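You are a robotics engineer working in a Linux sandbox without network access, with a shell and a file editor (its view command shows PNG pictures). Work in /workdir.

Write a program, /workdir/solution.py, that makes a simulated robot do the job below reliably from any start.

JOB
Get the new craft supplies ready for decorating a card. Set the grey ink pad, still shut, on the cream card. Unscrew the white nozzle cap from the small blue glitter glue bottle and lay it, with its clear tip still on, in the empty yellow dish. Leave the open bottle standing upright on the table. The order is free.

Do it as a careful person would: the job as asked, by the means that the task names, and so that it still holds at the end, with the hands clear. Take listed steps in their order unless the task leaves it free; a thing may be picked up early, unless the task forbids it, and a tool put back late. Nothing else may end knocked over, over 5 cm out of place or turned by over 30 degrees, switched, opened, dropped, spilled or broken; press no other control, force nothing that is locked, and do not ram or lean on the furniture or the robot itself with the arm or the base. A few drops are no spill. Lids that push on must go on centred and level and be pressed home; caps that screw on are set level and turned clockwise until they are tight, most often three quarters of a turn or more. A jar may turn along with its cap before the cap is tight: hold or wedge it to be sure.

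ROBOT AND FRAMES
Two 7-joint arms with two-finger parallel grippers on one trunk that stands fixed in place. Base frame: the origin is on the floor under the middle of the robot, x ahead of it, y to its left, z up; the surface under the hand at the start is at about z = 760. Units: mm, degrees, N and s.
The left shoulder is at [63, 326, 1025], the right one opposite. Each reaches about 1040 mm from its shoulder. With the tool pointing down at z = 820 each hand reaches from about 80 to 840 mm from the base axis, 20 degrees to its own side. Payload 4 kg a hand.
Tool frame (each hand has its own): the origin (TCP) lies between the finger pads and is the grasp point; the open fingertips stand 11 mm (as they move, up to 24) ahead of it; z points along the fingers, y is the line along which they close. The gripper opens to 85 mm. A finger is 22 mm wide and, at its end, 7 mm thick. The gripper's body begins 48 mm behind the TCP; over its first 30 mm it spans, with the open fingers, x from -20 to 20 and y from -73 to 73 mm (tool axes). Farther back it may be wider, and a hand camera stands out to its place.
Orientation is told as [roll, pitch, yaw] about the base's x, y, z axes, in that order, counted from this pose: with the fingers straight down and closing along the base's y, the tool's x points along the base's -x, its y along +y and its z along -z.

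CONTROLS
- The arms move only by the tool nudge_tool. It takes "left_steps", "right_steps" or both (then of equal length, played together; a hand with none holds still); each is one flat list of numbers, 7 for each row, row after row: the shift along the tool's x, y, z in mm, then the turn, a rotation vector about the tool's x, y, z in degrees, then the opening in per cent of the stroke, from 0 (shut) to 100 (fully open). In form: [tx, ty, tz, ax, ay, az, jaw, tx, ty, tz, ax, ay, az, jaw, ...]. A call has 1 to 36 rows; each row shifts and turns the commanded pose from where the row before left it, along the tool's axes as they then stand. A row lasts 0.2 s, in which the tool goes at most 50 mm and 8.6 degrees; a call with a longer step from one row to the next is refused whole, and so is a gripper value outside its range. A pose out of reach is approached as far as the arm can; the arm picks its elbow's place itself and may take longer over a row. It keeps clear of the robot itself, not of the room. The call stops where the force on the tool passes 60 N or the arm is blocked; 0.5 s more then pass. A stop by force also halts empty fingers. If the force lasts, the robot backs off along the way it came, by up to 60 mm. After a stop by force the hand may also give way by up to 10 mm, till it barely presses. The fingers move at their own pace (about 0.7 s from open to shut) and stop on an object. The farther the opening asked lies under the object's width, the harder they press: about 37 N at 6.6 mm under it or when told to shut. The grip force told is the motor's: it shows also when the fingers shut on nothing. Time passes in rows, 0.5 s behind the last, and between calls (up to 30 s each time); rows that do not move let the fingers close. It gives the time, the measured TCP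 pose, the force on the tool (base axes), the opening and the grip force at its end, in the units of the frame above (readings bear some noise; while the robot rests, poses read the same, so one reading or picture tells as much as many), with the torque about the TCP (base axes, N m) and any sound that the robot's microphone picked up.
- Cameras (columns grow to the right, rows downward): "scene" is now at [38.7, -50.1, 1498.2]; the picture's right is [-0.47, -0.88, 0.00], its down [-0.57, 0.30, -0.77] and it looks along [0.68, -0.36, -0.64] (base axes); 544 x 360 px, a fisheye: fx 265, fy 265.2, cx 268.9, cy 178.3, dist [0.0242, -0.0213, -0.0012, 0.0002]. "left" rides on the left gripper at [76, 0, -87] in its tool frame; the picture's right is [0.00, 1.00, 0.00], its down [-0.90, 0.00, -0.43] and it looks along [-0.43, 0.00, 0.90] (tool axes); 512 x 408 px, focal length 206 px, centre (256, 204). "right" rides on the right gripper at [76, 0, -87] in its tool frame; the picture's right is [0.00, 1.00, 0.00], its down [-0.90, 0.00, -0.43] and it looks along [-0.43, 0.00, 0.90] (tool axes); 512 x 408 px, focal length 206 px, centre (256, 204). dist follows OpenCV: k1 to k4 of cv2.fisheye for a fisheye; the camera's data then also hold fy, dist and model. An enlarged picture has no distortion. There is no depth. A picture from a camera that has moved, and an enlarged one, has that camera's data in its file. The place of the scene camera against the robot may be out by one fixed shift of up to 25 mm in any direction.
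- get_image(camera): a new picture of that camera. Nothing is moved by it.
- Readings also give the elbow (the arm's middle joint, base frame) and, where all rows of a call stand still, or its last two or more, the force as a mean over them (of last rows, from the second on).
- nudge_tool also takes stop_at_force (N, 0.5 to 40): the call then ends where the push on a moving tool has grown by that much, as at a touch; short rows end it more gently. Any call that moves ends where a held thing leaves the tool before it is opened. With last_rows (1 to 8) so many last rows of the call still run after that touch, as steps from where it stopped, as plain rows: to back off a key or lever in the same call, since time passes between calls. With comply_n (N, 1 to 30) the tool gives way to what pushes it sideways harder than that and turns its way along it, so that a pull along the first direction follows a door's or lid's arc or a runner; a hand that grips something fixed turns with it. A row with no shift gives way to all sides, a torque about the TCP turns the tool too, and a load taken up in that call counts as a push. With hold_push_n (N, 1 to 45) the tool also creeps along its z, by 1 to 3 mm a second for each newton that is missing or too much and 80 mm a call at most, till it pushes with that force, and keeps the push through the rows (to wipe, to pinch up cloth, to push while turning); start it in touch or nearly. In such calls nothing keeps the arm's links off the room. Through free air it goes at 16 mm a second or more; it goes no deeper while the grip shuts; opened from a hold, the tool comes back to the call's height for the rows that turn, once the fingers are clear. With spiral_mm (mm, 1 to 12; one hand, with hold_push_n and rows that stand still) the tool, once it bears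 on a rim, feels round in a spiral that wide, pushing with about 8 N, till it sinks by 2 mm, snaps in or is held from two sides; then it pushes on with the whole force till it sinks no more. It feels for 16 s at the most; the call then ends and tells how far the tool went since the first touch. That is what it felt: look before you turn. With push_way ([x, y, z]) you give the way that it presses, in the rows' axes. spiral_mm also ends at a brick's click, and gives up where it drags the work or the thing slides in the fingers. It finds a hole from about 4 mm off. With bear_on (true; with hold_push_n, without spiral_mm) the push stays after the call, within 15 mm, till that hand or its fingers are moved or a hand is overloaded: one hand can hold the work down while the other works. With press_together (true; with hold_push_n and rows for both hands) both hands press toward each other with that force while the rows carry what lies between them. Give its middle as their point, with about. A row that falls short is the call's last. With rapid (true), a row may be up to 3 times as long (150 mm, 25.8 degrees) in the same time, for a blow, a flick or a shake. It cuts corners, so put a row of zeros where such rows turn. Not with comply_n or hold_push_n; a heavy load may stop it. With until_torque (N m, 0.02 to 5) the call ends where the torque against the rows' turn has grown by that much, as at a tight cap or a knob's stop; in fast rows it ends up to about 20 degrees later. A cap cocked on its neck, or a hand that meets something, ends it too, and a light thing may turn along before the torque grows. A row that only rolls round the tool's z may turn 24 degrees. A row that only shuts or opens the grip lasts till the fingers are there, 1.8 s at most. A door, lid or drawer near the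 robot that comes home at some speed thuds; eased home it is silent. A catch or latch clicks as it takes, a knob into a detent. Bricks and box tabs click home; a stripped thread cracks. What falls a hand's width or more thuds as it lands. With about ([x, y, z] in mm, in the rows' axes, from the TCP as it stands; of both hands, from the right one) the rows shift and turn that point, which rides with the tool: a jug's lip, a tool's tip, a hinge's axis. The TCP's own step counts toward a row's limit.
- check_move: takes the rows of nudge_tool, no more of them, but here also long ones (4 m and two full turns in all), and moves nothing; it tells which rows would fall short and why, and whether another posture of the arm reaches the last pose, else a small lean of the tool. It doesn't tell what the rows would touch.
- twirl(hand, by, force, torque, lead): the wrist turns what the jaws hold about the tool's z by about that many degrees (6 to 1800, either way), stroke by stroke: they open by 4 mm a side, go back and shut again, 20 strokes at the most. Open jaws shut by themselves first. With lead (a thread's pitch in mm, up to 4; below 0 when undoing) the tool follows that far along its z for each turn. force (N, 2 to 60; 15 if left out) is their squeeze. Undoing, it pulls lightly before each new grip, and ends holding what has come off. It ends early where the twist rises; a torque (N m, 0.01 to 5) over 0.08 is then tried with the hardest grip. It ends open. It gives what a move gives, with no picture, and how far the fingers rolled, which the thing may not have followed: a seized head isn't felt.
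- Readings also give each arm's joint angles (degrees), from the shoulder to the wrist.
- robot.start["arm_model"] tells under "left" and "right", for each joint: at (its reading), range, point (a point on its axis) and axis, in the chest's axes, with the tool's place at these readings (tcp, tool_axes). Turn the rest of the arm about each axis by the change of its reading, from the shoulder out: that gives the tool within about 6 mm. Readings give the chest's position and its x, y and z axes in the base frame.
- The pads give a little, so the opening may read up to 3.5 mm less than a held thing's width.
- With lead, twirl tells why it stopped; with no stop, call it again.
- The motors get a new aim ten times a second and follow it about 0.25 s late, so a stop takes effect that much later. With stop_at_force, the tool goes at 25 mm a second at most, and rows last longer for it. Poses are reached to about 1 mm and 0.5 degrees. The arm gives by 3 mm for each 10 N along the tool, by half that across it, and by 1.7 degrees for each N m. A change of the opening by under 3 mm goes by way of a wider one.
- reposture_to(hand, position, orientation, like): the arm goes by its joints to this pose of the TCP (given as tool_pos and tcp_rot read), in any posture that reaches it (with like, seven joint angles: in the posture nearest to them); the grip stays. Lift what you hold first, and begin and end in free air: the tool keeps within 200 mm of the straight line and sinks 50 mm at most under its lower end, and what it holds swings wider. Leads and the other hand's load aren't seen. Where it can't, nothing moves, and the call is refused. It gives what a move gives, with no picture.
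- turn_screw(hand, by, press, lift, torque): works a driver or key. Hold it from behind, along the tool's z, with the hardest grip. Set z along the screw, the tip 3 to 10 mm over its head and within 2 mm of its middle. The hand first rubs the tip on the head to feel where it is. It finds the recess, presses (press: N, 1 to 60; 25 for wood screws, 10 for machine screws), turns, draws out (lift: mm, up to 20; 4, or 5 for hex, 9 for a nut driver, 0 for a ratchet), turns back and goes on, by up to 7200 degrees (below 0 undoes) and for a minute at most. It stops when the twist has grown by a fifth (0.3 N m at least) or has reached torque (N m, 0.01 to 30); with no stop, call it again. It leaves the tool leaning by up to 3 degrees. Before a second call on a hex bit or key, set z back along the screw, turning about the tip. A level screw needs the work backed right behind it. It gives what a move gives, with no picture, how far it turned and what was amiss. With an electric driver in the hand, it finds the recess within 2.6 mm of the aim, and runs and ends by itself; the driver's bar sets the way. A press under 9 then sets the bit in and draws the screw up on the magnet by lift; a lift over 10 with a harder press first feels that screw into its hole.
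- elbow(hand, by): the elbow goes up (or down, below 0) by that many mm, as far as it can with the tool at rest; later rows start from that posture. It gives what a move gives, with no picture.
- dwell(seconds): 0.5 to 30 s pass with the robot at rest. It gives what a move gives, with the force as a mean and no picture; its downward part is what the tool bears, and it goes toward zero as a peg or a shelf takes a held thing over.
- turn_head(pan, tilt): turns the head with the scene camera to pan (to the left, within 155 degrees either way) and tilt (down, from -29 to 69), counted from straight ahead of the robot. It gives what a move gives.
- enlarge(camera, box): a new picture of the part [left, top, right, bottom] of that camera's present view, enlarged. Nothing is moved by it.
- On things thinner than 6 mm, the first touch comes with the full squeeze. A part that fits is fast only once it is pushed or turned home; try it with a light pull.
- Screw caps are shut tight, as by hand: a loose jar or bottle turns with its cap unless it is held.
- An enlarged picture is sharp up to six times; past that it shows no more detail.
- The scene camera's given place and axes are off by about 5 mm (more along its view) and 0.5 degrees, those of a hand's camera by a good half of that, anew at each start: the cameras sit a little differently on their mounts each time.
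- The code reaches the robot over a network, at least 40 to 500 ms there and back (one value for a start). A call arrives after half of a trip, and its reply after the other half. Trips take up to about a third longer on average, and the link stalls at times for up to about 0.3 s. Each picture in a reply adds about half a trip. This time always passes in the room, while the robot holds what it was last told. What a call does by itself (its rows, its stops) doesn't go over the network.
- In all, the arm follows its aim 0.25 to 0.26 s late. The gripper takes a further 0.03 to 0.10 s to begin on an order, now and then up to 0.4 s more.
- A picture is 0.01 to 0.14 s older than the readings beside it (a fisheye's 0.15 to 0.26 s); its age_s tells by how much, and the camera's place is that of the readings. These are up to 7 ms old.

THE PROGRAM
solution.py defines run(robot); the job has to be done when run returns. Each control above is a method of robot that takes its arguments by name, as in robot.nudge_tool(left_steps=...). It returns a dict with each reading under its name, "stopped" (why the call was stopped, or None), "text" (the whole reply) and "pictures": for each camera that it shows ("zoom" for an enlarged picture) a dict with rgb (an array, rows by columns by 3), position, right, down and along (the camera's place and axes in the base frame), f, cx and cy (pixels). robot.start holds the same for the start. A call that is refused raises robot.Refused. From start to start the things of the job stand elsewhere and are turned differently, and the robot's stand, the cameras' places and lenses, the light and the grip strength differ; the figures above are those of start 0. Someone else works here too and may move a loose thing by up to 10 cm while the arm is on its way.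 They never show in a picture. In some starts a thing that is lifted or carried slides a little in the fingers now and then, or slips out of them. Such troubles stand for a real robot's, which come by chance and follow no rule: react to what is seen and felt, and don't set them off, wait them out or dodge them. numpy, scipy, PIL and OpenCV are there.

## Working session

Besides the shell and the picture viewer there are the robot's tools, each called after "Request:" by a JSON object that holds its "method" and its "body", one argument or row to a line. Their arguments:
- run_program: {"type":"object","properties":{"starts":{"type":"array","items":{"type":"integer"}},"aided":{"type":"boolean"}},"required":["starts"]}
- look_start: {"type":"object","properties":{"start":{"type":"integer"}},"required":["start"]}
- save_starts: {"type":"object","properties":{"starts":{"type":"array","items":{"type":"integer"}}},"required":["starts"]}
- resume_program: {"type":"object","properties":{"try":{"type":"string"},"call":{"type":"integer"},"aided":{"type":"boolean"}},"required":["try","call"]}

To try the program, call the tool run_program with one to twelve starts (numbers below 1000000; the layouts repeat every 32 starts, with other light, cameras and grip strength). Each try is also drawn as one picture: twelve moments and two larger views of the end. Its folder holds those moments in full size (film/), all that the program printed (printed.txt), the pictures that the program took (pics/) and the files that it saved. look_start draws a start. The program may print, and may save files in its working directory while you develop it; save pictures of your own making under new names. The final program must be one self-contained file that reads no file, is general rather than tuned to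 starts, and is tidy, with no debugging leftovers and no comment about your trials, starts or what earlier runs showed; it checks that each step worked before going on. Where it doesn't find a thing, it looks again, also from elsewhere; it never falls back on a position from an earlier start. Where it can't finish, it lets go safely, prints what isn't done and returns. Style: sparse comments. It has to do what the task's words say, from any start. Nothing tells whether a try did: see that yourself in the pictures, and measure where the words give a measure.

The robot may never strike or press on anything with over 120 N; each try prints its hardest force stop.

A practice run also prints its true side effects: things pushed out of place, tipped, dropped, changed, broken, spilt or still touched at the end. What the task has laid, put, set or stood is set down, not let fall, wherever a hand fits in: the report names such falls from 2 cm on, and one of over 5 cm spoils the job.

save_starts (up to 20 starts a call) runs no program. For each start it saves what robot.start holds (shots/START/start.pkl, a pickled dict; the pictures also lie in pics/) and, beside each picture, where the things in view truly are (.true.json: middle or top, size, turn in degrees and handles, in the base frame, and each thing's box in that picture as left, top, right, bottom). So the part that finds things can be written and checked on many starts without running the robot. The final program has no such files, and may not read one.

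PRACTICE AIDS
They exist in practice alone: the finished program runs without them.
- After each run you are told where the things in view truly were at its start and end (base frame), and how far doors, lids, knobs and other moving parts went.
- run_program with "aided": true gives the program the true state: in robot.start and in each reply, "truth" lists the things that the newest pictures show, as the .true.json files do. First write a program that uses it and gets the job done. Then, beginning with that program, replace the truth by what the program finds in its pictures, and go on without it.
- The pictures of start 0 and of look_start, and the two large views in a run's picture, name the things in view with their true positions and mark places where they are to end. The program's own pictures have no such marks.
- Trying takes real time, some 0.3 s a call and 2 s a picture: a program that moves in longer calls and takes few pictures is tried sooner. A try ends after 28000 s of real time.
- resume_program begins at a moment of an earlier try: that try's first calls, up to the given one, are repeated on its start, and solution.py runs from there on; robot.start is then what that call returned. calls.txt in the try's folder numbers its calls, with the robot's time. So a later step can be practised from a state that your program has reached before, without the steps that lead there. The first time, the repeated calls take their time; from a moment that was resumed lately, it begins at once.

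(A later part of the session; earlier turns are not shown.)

```bash
cd /workdir && ls && ls runs | tail -20 && wc -l src/*.py && cat src/a_head.py src/b_find.py
```

```text
aided1.py
build.sh
data.py
kin.py
lib0.py
pics
runs
shots
solution.py
src
start0
tmp
010_start0
010_start12
010_start15
010_start22
010_start28
010_start30
010_start31
010_start4
010_start5
010_start6
010_start7
010_start9
011_start0
011_start7
012_start0
012_start10
012_start4
012_start5
012_start6
012_start9
  244 src/a_head.py
  141 src/b_find.py
  124 src/c_hand.py
  186 src/d_scene.py
  305 src/e_job.py
 1000 total
"""Set the grey ink pad on the cream card, and lay the glue bottle's cap in the yellow dish.

The left hand looks, carries and unscrews; the right hand holds the bottle from the side.
Units are mm, degrees and N, in the base frame.
"""
from collections import Counter, namedtuple
from functools import lru_cache
from itertools import product

import cv2
import numpy as np
from scipy.spatial.transform import Rotation

TABLE = 760.0
AREA_MIDDLE, AREA_HALF = np.array([580.0, 80.0]), 420.0

CARD_SIZE = (98.0, 130.0)
PAD_SIZE, PAD_HEIGHT = (42.0, 30.0), 23.0
DISH_RADIUS, DISH_HEIGHT, DISH_FLOOR = 51.0, 20.0, 4.0
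BOTTLE_WIDTH, BOTTLE_HEIGHT = 24.0, 73.0
CAP_WIDTH, CAP_SEAT, THREAD_PITCH = 18.6, 47.0, 3.0
# Outlines of round things: (height, radius).
BODY = [(0, 11.3), (3, 11.8), (41, 11.8), (44, 10.8), (47, 8.0)]
NECK = [(47, 7.2), (55, 7.2)]
CAP = [(0, 9.3), (11, 9.3), (13, 7.8)]
TIP = [(14, 5.2), (24, 3.6), (26, 2.0)]

# Tints below and above which a card is pink and a pad is green.
PINK, GREEN = -0.017, 0.06

CARRY_HEIGHT, SIDESTEP = 32.0, 60.0

STROKE = 85.0
SHOULDERS = {"left": (63, 326, 1025), "right": (63, -326, 1025)}
TIP_SEEN = 8.0
CAMERA_MOUNT = {"position": (76.3, 0, -86.7), "right": (0, 1, 0), "down": (-0.9027, 0, -0.4303),
                "along": (-0.4303, 0, 0.9027)}
WRIST_BACK, WRIST_REACH = 310.0, 714.0
DOWN = np.diag([-1.0, 1.0, -1.0])
# Wrist, side block, camera and camera module as (x, y, z) ranges in the tool frame.
WRIST_BOXES = [((-37, 37), (-37, 37), (-200, -100)), ((-46, 46), (-46, 46), (-350, -200)),
               ((-53, -29), (-15, 15), (-118, -82)), ((63, 99), (-15, 15), (-114, -82)),
               ((35, 82), (-46, 46), (-165, -138))]

Thing = namedtuple("Thing", "xy yaw score tint", defaults=(0.0,))


# ---------------------------------------------------------------- geometry

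def unit(angle):
    return np.array([np.cos(np.radians(angle)), np.sin(np.radians(angle))])


def bearing(vector):
    return np.degrees(np.arctan2(vector[1], vector[0]))


def wrap(angle):
    return (angle + 180) % 360 - 180


def spin(angle):
    return np.array([unit(angle), unit(angle + 90)]).T


def distance(a, b):
    return float(np.linalg.norm(np.subtract(a, b)))


def make_pose(xyz, heading=0.0, lean=0.0):
    """x, y, z, heading, lean: the fingers lean toward the heading, with the camera on the far side."""
    return np.array([*xyz, heading, lean], float)


def tool_axes(pose):
    return Rotation.from_euler("ZYZ", [pose[3], -pose[4], 180], degrees=True).as_matrix() @ DOWN


def shifted(pose, xy=(0, 0), up=0.0, back=0.0):
    return pose + [*(np.append(xy, up) - back * tool_axes(pose)[:, 2]), 0, 0]


def in_reach(side, pose):
    return distance(shifted(pose, back=WRIST_BACK)[:3], SHOULDERS[side]) < WRIST_REACH


def fingertip(width):
    """How far the fingertips stand ahead of the TCP."""
    return 24 - 13 * (max(width, 0) / STROKE) ** 2.2


def finger_boxes(width):
    """Fingers, knuckles and palm as (x, y, z) ranges in the tool frame."""
    half, tip = width / 2, fingertip(width)
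    boxes = [((-17, 17), (-40, 40), (-85, -48))]
    for side in (-1, 1):
        boxes.append(((-11, 11), (side * half, side * (half + 12)), (tip - 40, tip)))
        boxes.append(((-15, 15), (side * half, side * max(half + 35, 58)), (-80, tip - 40)))
    return boxes


def corners(box):
    return np.array(list(product(*box)), float)


@lru_cache(maxsize=None)
def underside(width, heading, lean):
    """The lowest points of a hand, from its TCP, in base axes."""
    points = np.vstack([corners([np.linspace(a, b, int(abs(b - a) / 7) + 2) for a, b in box])
                        for box in finger_boxes(width) + WRIST_BOXES])
    points = points @ tool_axes(make_pose((0, 0, 0), heading, lean)).T
    points = points[points[:, 2].argsort()]
    return points[np.unique(np.rint(points[:, :2] / 5), axis=0, return_index=True)[1]]


def grasp_pose(xy, width, heading, lean, base=TABLE):
    """A grasp from above on a low thing, with the fingertips just clear of what it stands on."""
    middle, angle = 11.0, np.radians(lean)
    beyond = (middle - 2.5 - 11 * np.sin(angle)) / np.cos(angle)
    return shifted(make_pose((*xy, base + middle), heading, lean), back=fingertip(width) - beyond)


def hold_pose(xy, heading, away=0.0):
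    """The grasp on the bottle from the side, or a place on the slope that leads down to it."""
    pose = shifted(make_pose((*xy, TABLE + 22), heading, 70), back=14)
    return shifted(pose, -away * unit(heading), up=away)


def cap_pose(xy, heading, up=0.0):
    return make_pose((*xy, TABLE + CAP_SEAT + 1.5 + fingertip(CAP_WIDTH) + up), heading)


# ---------------------------------------------------------------- pictures

class View:
    """A pinhole picture with its camera."""

    def __init__(self, picture, shift=0.0):
        self.rgb = picture["rgb"].astype(np.float32)
        self.eye = np.array(picture["position"], float) + shift
        self.axes = np.array([picture[k] for k in ("right", "down", "along")], float)
        self.f = picture["f"]
        self.centre = np.array([picture["cx"], picture["cy"]]) - 0.5
        self.seen = np.ones(self.rgb.shape[:2], np.uint8)

    def pixels(self, points):
        local = (points - self.eye) @ self.axes.T
        return self.centre + self.f * local[..., :2] / np.maximum(local[..., 2:], 1)

    def on_plane(self, pixel, z):
        ray = (pixel - self.centre) / self.f @ self.axes[:2] + self.axes[2]
        return self.eye[:2] + ray[..., :2] * (z - self.eye[2]) / np.minimum(ray[..., 2:], -1e-3)

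    def hide(self, points):
        cv2.fillConvexPoly(self.seen, cv2.convexHull(self.pixels(points).astype(np.int32)), 0)

    def top(self, image, grid, z):
        """The image as it falls on the level plane at z, sampled on the grid."""
        uv = self.pixels(np.dstack([grid, np.full(grid.shape[:2], z)])).astype(np.float32)
        return cv2.remap(image, uv[..., 0], uv[..., 1], cv2.INTER_LINEAR)


def square(middle, half, step, yaw=0.0):
    ticks = np.arange(-int(half / step), int(half / step) + 1) * step
    return np.dstack(np.meshgrid(ticks, ticks)) @ spin(yaw).T + middle


def correlate(image, kernel):
    return cv2.filter2D(np.float32(image), -1, np.float32(kernel), borderType=cv2.BORDER_CONSTANT)


def disc(radius):
    return cv2.getStructuringElement(cv2.MORPH_ELLIPSE, (2 * int(radius) + 1,) * 2)


def grow(mask, radius):
    return cv2.dilate(np.uint8(mask), disc(radius)) > 0


def peaks(score, spacing, count):
    score, found = score.copy(), []
    for _ in range(count):
        row, col = np.unravel_index(score.argmax(), score.shape)
        found.append((row, col))
        cv2.circle(score, (int(col), int(row)), int(spacing), -1e9, -1)
    return found


def is_pale(rgb):
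    r, g, b = np.moveaxis(rgb, -1, 0)
    return (b > 0.79 * g) & (b > 0.66 * r) & (g > 0.72 * r) & (rgb.min(-1) > 90)


def is_yellow(rgb):
    r, g, b = np.moveaxis(rgb, -1, 0)
    return (g > 0.7 * r) & (g < 1.08 * r) & (b > 0.4 * g) & (b < 0.79 * g) & (r > 90)


def is_wood(rgb):
    r, g, b = np.moveaxis(rgb, -1, 0)
    hue = (g < 0.8 * r) & (b < 0.32 * r) & (b < g)
    return hue & (r > 0.5 * np.median(r[hue])) if hue.any() else hue


def is_dark(rgb):
    return rgb.max(-1) < 150


def greenness(colour):
    return (colour[1] - (colour[0] + colour[2]) / 2) / max(colour[1], 1)


def is_finger(rgb):
    return (rgb[..., 0] - rgb[..., 2] < 0.3 * rgb[..., 0] + 22) & (rgb[..., 0] < 210)


def camera_shift(mounted):
    """How far a hand's camera sits off its given place, from where the open fingertips show.

    The view and the result are in the tool frame.
    """
    scale, margin = 4, 64
    fingers = cv2.resize(np.float32(is_finger(mounted.rgb)), None, fx=scale, fy=scale)

    def outline(side, length):
        mask = np.zeros(fingers.shape, np.uint8)
        box = ((-11, 11), (side * 42.5, side * 50), (TIP_SEEN - length, TIP_SEEN))
        pixels = (mounted.pixels(corners(box)) + 0.5) * scale
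        return cv2.fillConvexPoly(mask, cv2.convexHull(pixels.astype(np.int32)), 1) > 0

    tips, rays = np.array([[11, -44, TIP_SEEN], [11, 44, TIP_SEEN]]), []
    for side, tip in zip((-1, 1), tips):
        inside = outline(side, 8)
        around = grow(inside, 4 * scale) & ~outline(side, 30)
        x, y, w, h = cv2.boundingRect(np.uint8(inside | around))
        kernel = (1.0 * inside - around)[y:y + h, x:x + w] / inside.sum()
        window = fingers[y - margin:y + h + margin, x - margin:x + w + margin]
        _, match, _, where = cv2.minMaxLoc(cv2.matchTemplate(window, np.float32(kernel), cv2.TM_CCORR))
        if match < 0.7:
            return None
        pixel = mounted.pixels(tip) + (np.array(where) - margin) / scale
        rays.append(np.append((pixel - mounted.centre) / mounted.f, 1))
    depth = distance(*tips) / distance(*rays)
    return tips.mean(0) - depth * np.mean(rays, 0) @ mounted.axes - mounted.eye


# ---------------------------------------------------------------- finding things

def fit_outlines(view, colour, inside, z, yaws, middle, half, least):
    """Places where a flat outline is filled with a colour, as far as it shows."""
    step = 2.0
    grid = square(middle, half, step)
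    rgb, seen = view.top(view.rgb, grid, z), view.top(view.seen, grid, z) > 0
    hit = colour(rgb) & seen
    seen &= hit | ~is_yellow(rgb)  # the dish may stand on a card
    evidence = 2.0 * hit - seen
    shapes = [inside(square(0, 100, step, -yaw)) for yaw in yaws]
    rims = [grow(shape, 12 / step) & ~shape for shape in shapes]
    scores = np.array([(correlate(evidence, shape) - correlate(hit, rim)) / shape.sum()
                       for shape, rim in zip(shapes, rims)])
    found = []
    for at in peaks(scores.max(0), 80 / step, 4):
        best = scores[:, at[0], at[1]].argmax()
        within = inside((grid - grid[at]) @ spin(yaws[best]))
        shown = (within & seen).sum() / shapes[best].sum()
        if shown > 0.3 and scores[best][at] > least * shown:
            tint = greenness(np.median(rgb[within & hit], 0))
            found.append(Thing(grid[at], yaws[best], scores[best][at], tint))
    return found


def in_card(points, margin=0.0):
    return (np.abs(points) < np.divide(CARD_SIZE, 2) - margin).all(-1)


def in_dish(points, margin=0.0):
    return np.linalg.norm(points, axis=-1) < DISH_RADIUS - margin


def find_cards(view, middle=AREA_MIDDLE, half=AREA_HALF):
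    return fit_outlines(view, is_pale, in_card, TABLE + 1, range(0, 180, 6), middle, half, 0.72)


def find_dishes(view, middle=AREA_MIDDLE, half=AREA_HALF):
    return fit_outlines(view, is_yellow, in_dish, TABLE + DISH_HEIGHT, [0], middle, half, 0.6)


def pad_lid(step, blur):
    """Brightness of the ink pad's lid: a white label with a title, a line of text and three bars."""
    x, y = np.meshgrid(np.arange(-19.5, 19.6, 0.25), np.arange(-11.5, 11.6, 0.25))
    lid = np.full(x.shape, 0.7, np.float32)
    for x0, x1, y0, y1, shade in ((-19, 19, -7.6, 7.6, 1.0), (-14.3, 3, -1, 6, 0.4), (-17, 5.5, -5.3, -3.2, 0.8),
                                  (8.3, 17.3, 2.8, 6, 0.35), (8.3, 14.7, -1.6, 1.6, 0.35), (8.3, 12, -6, -2.8, 0.35)):
        lid[(x > x0) & (x < x1) & (y > y0) & (y < y1)] = shade
    lid = cv2.GaussianBlur(lid, None, blur * 4, borderType=cv2.BORDER_REPLICATE)
    ticks = [np.arange(-int(n / step), int(n / step) + 1) * step * 4 + n * 4 for n in (19.5, 11.5)]
    return cv2.remap(lid, *np.float32(np.meshgrid(*ticks)), cv2.INTER_LINEAR)


def match_lid(view, middle, half, step, yaws, z):
    lid = pad_lid(step, 0.8 * step)
    white = cv2.GaussianBlur(view.rgb.min(-1), None, max(0.3, 0.5 * step * view.f / (view.eye[2] - z)))
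    best = Thing(middle, 0, -1)
    for yaw in yaws:
        grid = square(middle, half + 20, step, yaw)
        score = cv2.matchTemplate(view.top(white, grid, z), lid, cv2.TM_CCOEFF_NORMED)
        _, top, _, (col, row) = cv2.minMaxLoc(score)
        if top > best.score:
            best = Thing(grid[row + lid.shape[0] // 2, col + lid.shape[1] // 2], yaw, top)
    return best


def fit_pad(view, near, z=TABLE + PAD_HEIGHT):
    pad = match_lid(view, near, 14, 1.0, range(0, 360, 10), z)
    pad = match_lid(view, pad.xy, 3, 0.5, pad.yaw + np.arange(-7, 8), z)
    local = square(0, 13, 1.0)
    rgb = view.top(view.rgb, local @ spin(pad.yaw).T + pad.xy, z)
    return pad._replace(tint=greenness(np.median(rgb[np.abs(local[..., 1]) >= 10], 0)))


def pad_spots(view, middle=AREA_MIDDLE, half=AREA_HALF, count=8):
    """Pale, patterned patches of about the pad's size."""
    step, z = 2.0, TABLE + PAD_HEIGHT
    grid = square(middle, half, step)
    rgb, seen = view.top(view.rgb, grid, z), view.top(view.seen, grid, z) > 0
    r, g, b = np.moveaxis(rgb, -1, 0)
    dull = (b > 0.6 * r) & (b > 0.7 * g) & (r > 0.7 * g) & seen
    patch = disc(14 / step) / disc(14 / step).sum()
    white = rgb.min(-1)
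    mean = correlate(white, patch)
    spread = np.sqrt(np.maximum(correlate(white ** 2, patch) - mean ** 2, 0))
    score = np.float32((correlate(dull, patch) > 0.93) * (mean > 70) * spread)
    return [grid[at] for at in peaks(score, 25 / step, count) if score[at] > 5]


def silhouette(view, xy, outline, base, local, z):
    """Where a round thing standing at xy, with its foot at base, falls on the plane at z."""
    heights, radii = np.array(outline).T
    mask = np.zeros(local.shape[:2], bool)
    for h in np.linspace(heights[0], heights[-1], int(heights[-1] - heights[0]) // 2 + 2):
        scale = (view.eye[2] - z) / (view.eye[2] - base - h)
        offset = (xy - view.eye[:2]) * (scale - 1)
        mask |= ((local - offset) ** 2).sum(-1) < (np.interp(h, heights, radii) * scale) ** 2
    return mask


def fit_bottle(view, near, step=1.0, half=16):
    z = TABLE + CAP_SEAT
    local = square(0, 60, step)
    grid = square(near, 60 + half, step)
    rgb, seen = view.top(view.rgb, grid, z), view.top(view.seen, grid, z) > 0
    r, g, b = np.moveaxis(rgb, -1, 0)
    blue = np.clip(((b + 3) / (g + 6) - 1.05) * 4, 0, 1) * (b > 0.55 * r) * seen
    white = np.clip((rgb.min(-1) / (rgb.max(-1) + 1) - 0.4) * 5, 0, 1) * np.clip((g - 50) / 30, 0, 1) * seen
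    body, neck = (silhouette(view, near, part, TABLE, local, z) for part in ([(22, 11.8)] + BODY[2:], NECK))
    whole = silhouette(view, near, BODY, TABLE, local, z)
    cap, tip = (silhouette(view, near, part, z, local, z) for part in (CAP, TIP))

    def mean(image, mask):
        return cv2.matchTemplate(np.float32(image), np.float32(mask / max(mask.sum(), 1)), cv2.TM_CCORR)

    fits = []
    for capped in (True, False):
        top = cap | tip if capped else neck
        around = grow(body | top, 4 / step) & ~(whole | top)
        if capped:
            score = (mean(blue - white, body & ~top) + mean(white - blue, cap & ~tip)) / 2 - mean(blue, around) - 0.3 * mean(white, around)
        else:
            score = mean(blue - white, body | neck) - mean(blue, around) - mean(white, cap & ~tip)
        _, best, _, where = cv2.minMaxLoc(score)
        fits.append(Thing(near + (np.array(where) - (len(score) - 1) / 2) * step, 0, best))
    return fits


def bottle_spots(view, count=6):
    r, g, b = np.moveaxis(cv2.GaussianBlur(view.rgb, None, 1.0), -1, 0)
    navy = (b > 1.5 * g + 4) & (b > 1.05 * r) & (view.seen > 0)
    _, _, stats, middles = cv2.connectedComponentsWithStats(np.uint8(grow(navy, 2)))
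    spots = []
    for area, pixel in zip(stats[1:, 4], middles[1:]):
        xy = view.on_plane(pixel, TABLE + 36)
        size = area * ((np.append(xy, TABLE + 36) - view.eye) @ view.axes[2] / view.f) ** 2
        if 60 < size < 3000 and np.abs(xy - AREA_MIDDLE).max() < AREA_HALF:
            spots.append((size, xy))
    return [xy for _, xy in sorted(spots, key=lambda s: -s[0])[:count]]
```

```bash
cd /workdir && cat src/c_hand.py src/d_scene.py
```

```text
# ---------------------------------------------------------------- hands

class Setback(Exception):
    """A step did not go as expected; the job goes on from a new look at the table."""


class Rig:
    """The robot and its latest readings."""

    def __init__(self, robot):
        self.robot, self.readings = robot, robot.start

    def call(self, control, **arguments):
        try:
            reply = getattr(self.robot, control)(**arguments)
        except self.robot.Refused as why:
            raise Setback(f"{control} was refused: {why}") from why
        if "left_tool_pos" in reply:
            self.readings = reply
        return reply


class Hand:
    def __init__(self, rig, side):
        self.rig, self.side = rig, side
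        self.opening = STROKE
        self.shifts = []
        self.calibrate(rig.readings["pictures"][side])

    def read(self, name):
        return np.array(self.rig.readings[f"{self.side}_{name}"], float)

    @property
    def xyz(self):
        return self.read("tool_pos")

    @property
    def axes(self):
        return Rotation.from_euler("xyz", self.read("tcp_rot"), degrees=True).as_matrix() @ DOWN

    @property
    def width(self):
        return float(self.read("width"))

    @property
    def percent(self):
        return 100 * self.opening / STROKE

    @property
    def pose(self):
        axes = self.axes
        heading = wrap(bearing(axes[:2, 1]) + 90)
        return make_pose(self.xyz, heading, np.degrees(np.arctan2(axes[:2, 2] @ unit(heading), -axes[2, 2])))

    def holds(self, width):
        return self.opening < width - 4 and abs(self.width - width) < 4

    def row(self, up=0.0, turn=0.0):
        """A step back along the fingers and a turn about them, anticlockwise as seen from the wrist."""
        return [0, 0, -up, 0, 0, -turn, self.percent]

    def rows(self, poses, pace):
        rows, last, xyz, axes = [], self.pose, self.xyz, self.axes
        for pose in poses:
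            count = int(max(distance(pose[:3], last[:3]) / pace, distance(pose[3:], last[3:]) / 7)) + 1
            for step in np.linspace(last, pose, count + 1)[1:]:
                turned = tool_axes(step)
                turn = Rotation.from_matrix(axes.T @ turned).as_rotvec(degrees=True)
                rows.append([*axes.T @ (step[:3] - xyz), *turn, self.percent])
                xyz, axes = step[:3], turned
            last = pose
        return rows

    def nudge(self, rows, **limits):
        """Plays the rows and tells why they were stopped, if they were."""
        for first in range(0, len(rows), 36):
            steps = {f"{self.side}_steps": np.ravel(rows[first:first + 36]).tolist()}
            stopped = self.rig.call("nudge_tool", **steps, **limits)["stopped"]
            if stopped:
                return stopped
        return None

    def feel(self, pose, force, pace=4):
        """Moves toward the pose and tells whether a touch ended the move."""
        return bool(self.nudge(self.rows([pose], pace), stop_at_force=force))

    def go(self, *poses, pace=40, **limits):
        stopped = self.nudge(self.rows(poses, pace), **limits)
        if stopped or distance(self.xyz, poses[-1][:3]) > 15:
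            raise Setback(f"the {self.side} hand did not get there: {stopped or 'out of reach'}")

    def creep(self, pose):
        """A guarded move that ends precisely."""
        for _ in range(3):
            self.go(pose, pace=5, stop_at_force=7)
            if distance(self.xyz, pose[:3]) < 1:
                break

    def grip(self, opening):
        self.opening = float(np.clip(opening, 0, STROKE))
        self.nudge([self.row()])

    def take_posture(self, pose, joints):
        orientation = Rotation.from_matrix(tool_axes(pose) @ DOWN).as_euler("xyz", degrees=True)
        self.rig.call("reposture_to", hand=self.side, position=pose[:3].tolist(),
                      orientation=orientation.tolist(), like=joints)
        if distance(self.xyz, pose[:3]) > 15:
            raise Setback(f"the {self.side} arm did not take its posture")

    def calibrate(self, picture):
        if self.width > STROKE - 1:
            shift = camera_shift(View({**picture, **CAMERA_MOUNT}))
            if shift is not None:
                self.shifts.append(shift)

    def look(self):
        picture = self.rig.call("get_image", camera=self.side)["pictures"][self.side]
        self.calibrate(picture)
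        view = View(picture, self.axes @ np.median(self.shifts or [np.zeros(3)], 0))
        for box in finger_boxes(self.width):
            view.hide(self.xyz + corners(box) @ self.axes.T)
        return view


# ---------------------------------------------------------------- the table as a whole

MAP_STEP = 4.0
MAP = square(AREA_MIDDLE, AREA_HALF, MAP_STEP)


def merge(sightings, radius):
    """One thing for each group of sightings at one place, the best supported first."""
    groups = []
    for thing in sorted(sightings, key=lambda t: -t.score):
        group = next((g for g in groups if distance(g[0].xy, thing.xy) < radius), None)
        if group:
            group.append(thing)
        else:
            groups.append([thing])
    things = []
    for group in groups:
        good = [t.xy for t in group if t.score > 0.8 * group[0].score]
        things.append(Thing(np.median(good, 0), group[0].yaw, sum(t.score for t in group), min(t.tint for t in group)))
    return sorted(things, key=lambda t: -t.score)


def relative(points, thing):
    return (points - thing.xy) @ spin(thing.yaw)


def lookup(image, points):
    cells = np.clip(np.rint((points[..., :2] - MAP[0, 0]) / MAP_STEP), 0, len(image) - 1).astype(int)
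    return image[cells[..., 1], cells[..., 0]]


def carve(views, bare):
    """How high things may stand: what is left after carving away every sight of a bare surface."""
    levels = (0, 12, 24, 38, 55, 75, 100)
    height, solid = np.zeros(MAP.shape[:2], np.float32), np.ones(MAP.shape[:2], np.uint8)
    for low, high in zip(levels, levels[1:]):
        for view, mask in zip(views, bare):
            solid &= view.top(np.uint8(mask), MAP, TABLE + low) == 0
        height[solid > 0] = high
    return height * cv2.medianBlur(np.uint8(height > 0), 3)


class Scene:
    """What a set of views shows of the job's things and of what stands round them."""

    def __init__(self):
        self.views = []
        self.seen = {"card": [], "dish": [], "pad": [], "capped": [], "open": []}

    def add(self, view):
        self.views.append(view)
        self.seen["card"] += find_cards(view)
        self.seen["dish"] += find_dishes(view)
        self.seen["pad"] += [pad for pad in (fit_pad(view, xy) for xy in pad_spots(view)) if pad.score > 0.56]
        for xy in bottle_spots(view):
            for state, bottle in zip(("capped", "open"), fit_bottle(view, xy)):
                if bottle.score > 0.3:
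                    self.seen[state].append(bottle)

    def identify(self):
        wood = [is_wood(view.rgb) & (view.seen > 0) for view in self.views]
        covered = cv2.blur(np.float32(carve(self.views, wood) > 0), (13, 13))
        cards, dishes = ([t for t in merge(self.seen[name], 40) if t.score > 0.7 and lookup(covered, t.xy) > 0.8]
                         for name in ("card", "dish"))
        self.cards = sorted((card for card in cards if card.score > 0.3 * cards[0].score), key=lambda t: -t.tint)
        self.card = next((card for card in self.cards if card.tint > PINK), None)
        self.dish = dishes[0] if dishes else None
        self.pads = merge(self.seen["pad"], 20)
        self.pad = next((pad for pad in self.pads if pad.tint < GREEN), None)
        capped, opened = (next(iter(merge(self.seen[state], 20)), None) for state in ("capped", "open"))
        self.bottle = max(filter(None, (capped, opened)), key=lambda t: t.score, default=None)
        self.capped = bool(capped) and self.bottle is capped
        self.clutter = carve(self.views, [mask | self.known_surfaces(view) for view, mask in zip(self.views, wood)])

    def known_surfaces(self, view):
        pixels = np.dstack(np.meshgrid(*map(np.arange, view.seen.shape[::-1])))
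        mask = np.zeros(view.seen.shape, bool)
        for card in self.cards:
            mask |= in_card(relative(view.on_plane(pixels, TABLE), card), -8) & ~is_dark(view.rgb)
        if self.dish:
            for z in (0, DISH_HEIGHT):
                mask |= in_dish(relative(view.on_plane(pixels, TABLE + z), self.dish), -8)
        return mask & (view.seen > 0)

    def obstacles(self, without=None):
        """Heights of all but one thing, widened by a sloping margin."""
        height = self.clutter.copy()
        small = [(pad, np.divide(PAD_SIZE, 2), PAD_HEIGHT) for pad in self.pads]
        if self.bottle:
            small.append((self.bottle, BOTTLE_WIDTH / 2, BOTTLE_HEIGHT))
        for thing, half, _ in small:
            height[(np.abs(relative(MAP, thing)) < half + 10).all(-1)] = 0
        for thing, half, top in small:
            if thing is not without:
                height[(np.abs(relative(MAP, thing)) < half).all(-1)] = top
        if self.dish:
            local = relative(MAP, self.dish)
            height[in_dish(local) & ~in_dish(local, 14)] = DISH_HEIGHT
        wider = [cv2.dilate(height, disc(cells)) * share for cells, share in ((1, 1.0), (3, 0.7), (5, 0.35))]
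        return np.max(wider, 0)

    def pad_on_card(self):
        return bool(self.pad and self.card and in_card(relative(self.pad.xy, self.card), 22))


def lowest_flight(obstacles, path, points):
    """The least height of the TCP at which the points pass over all obstacles along the path."""
    heights = lookup(obstacles, np.reshape(path, (-1, 1, 2)) + points[:, :2])
    return TABLE + np.where(heights > 0, heights - points[:, 2], -np.inf).max()


def intrusion(obstacles, width, poses):
    """How deep a hand would dip into obstacles at these poses."""
    points = underside(round(width), *np.rint(poses[0][3:]))
    return max(0, *(lowest_flight(obstacles, pose[:2], points) + 2 - pose[2] for pose in poses))


def line(start, end):
    return np.linspace(start, end, int(distance(start[:2], end[:2]) / 10) + 2)


def plan_pad_grasp(scene, obstacles):
    """The turn against the pad, its width between the fingers, and the lean."""
    pad, options = scene.pad, []
    for turn, lean in product((90, 270, 0, 180), (0, 12, 22, 32, 42)):
        heading, width = wrap(pad.yaw + turn), PAD_SIZE[0 if turn % 180 else 1]
        pick, place = (grasp_pose(thing.xy, width, heading, lean) for thing in (pad, scene.card))
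        if abs(heading) < 110 and in_reach("left", shifted(pick, back=80)) and in_reach("left", pick):
            cost = intrusion(obstacles, width + 20, [shifted(pick, back=back) for back in (0, 20, 40, 80)])
            cost += 0.1 * abs(lean - 12) + 0.03 * abs(heading + 25) - 0.1 * width
            cost += 20 * (not in_reach("left", shifted(place, up=CARRY_HEIGHT)))
            options.append((cost, turn, width, lean))
    if not options:
        raise Setback("the ink pad is out of reach")
    return min(options)[1:]


def plan_hold(scene, obstacles):
    """From which side to hold the bottle, and a bare spot for it that the left hand reaches."""
    here, options = scene.bottle.xy, []
    taken = grow(obstacles > 0, 2)
    for card in scene.cards:
        taken |= in_card(relative(MAP, card), -BOTTLE_WIDTH)
    spots = [spot for spot in square(here, 220, 20).reshape(-1, 2) if in_reach("left", cap_pose(spot, 0, up=30))]
    spots = sorted((spot for spot in spots if not lookup(taken, spot) or distance(spot, here) < 1),
                   key=lambda spot: distance(spot, here))[:30]
    for heading in range(-10, 81, 10):
        approach = intrusion(obstacles, 52, [hold_pose(here, heading, away) for away in (0, 15, 30, 60)])
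        for spot in spots:
            if in_reach("right", hold_pose(here, heading)) and in_reach("right", hold_pose(spot, heading)):
                slide = intrusion(obstacles, 24, line(hold_pose(here, heading), hold_pose(spot, heading)))
                leave = intrusion(obstacles, 52, [hold_pose(spot, heading, away) for away in (0, 15, 30, 60)])
                moved = distance(spot, here)
                cost = approach + slide + leave + 0.04 * abs(heading - 25) + 0.04 * moved + (moved > 1)
                options.append((cost, heading, *spot))
    if not options:
        raise Setback("the bottle is out of reach")
    best = min(options)
    return best[1], np.array(best[2:])


def plan_route(obstacles, start, goal, points):
    """A place to pass and a height that together keep a carried thing low."""
    options = []
    for via in square((start[:2] + goal[:2]) / 2, 240, 40).reshape(-1, 2):
        path = np.vstack([line(start[:2], via), line(via, goal[:2])])
        z = max(lowest_flight(obstacles, path, points) + 8, goal[2])
        if in_reach("left", np.array([*via, *goal[2:]])):
            options.append((z + 0.04 * (distance(start[:2], via) + distance(via, goal[:2])), z, *via))
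    if not options or not in_reach("left", goal):
        raise Setback("the place is out of reach")
    best = min(options)
    return np.array(best[2:]), best[1]


def plan_spot_on_card(obstacles, card, pose_at, width):
    """Near the card's middle, where the pad and the opening fingers have room."""
    def cost(spot):
        pose = pose_at(spot)
        crowded = lookup(obstacles, square(spot, 24, 8)).max()
        return (intrusion(obstacles, width + 16, [pose]) + crowded + 0.1 * distance(spot, card.xy)
                + 100 * (not in_reach("left", shifted(pose, up=CARRY_HEIGHT))))

    return min(square(card.xy, 18, 6, card.yaw).reshape(-1, 2), key=cost)
```

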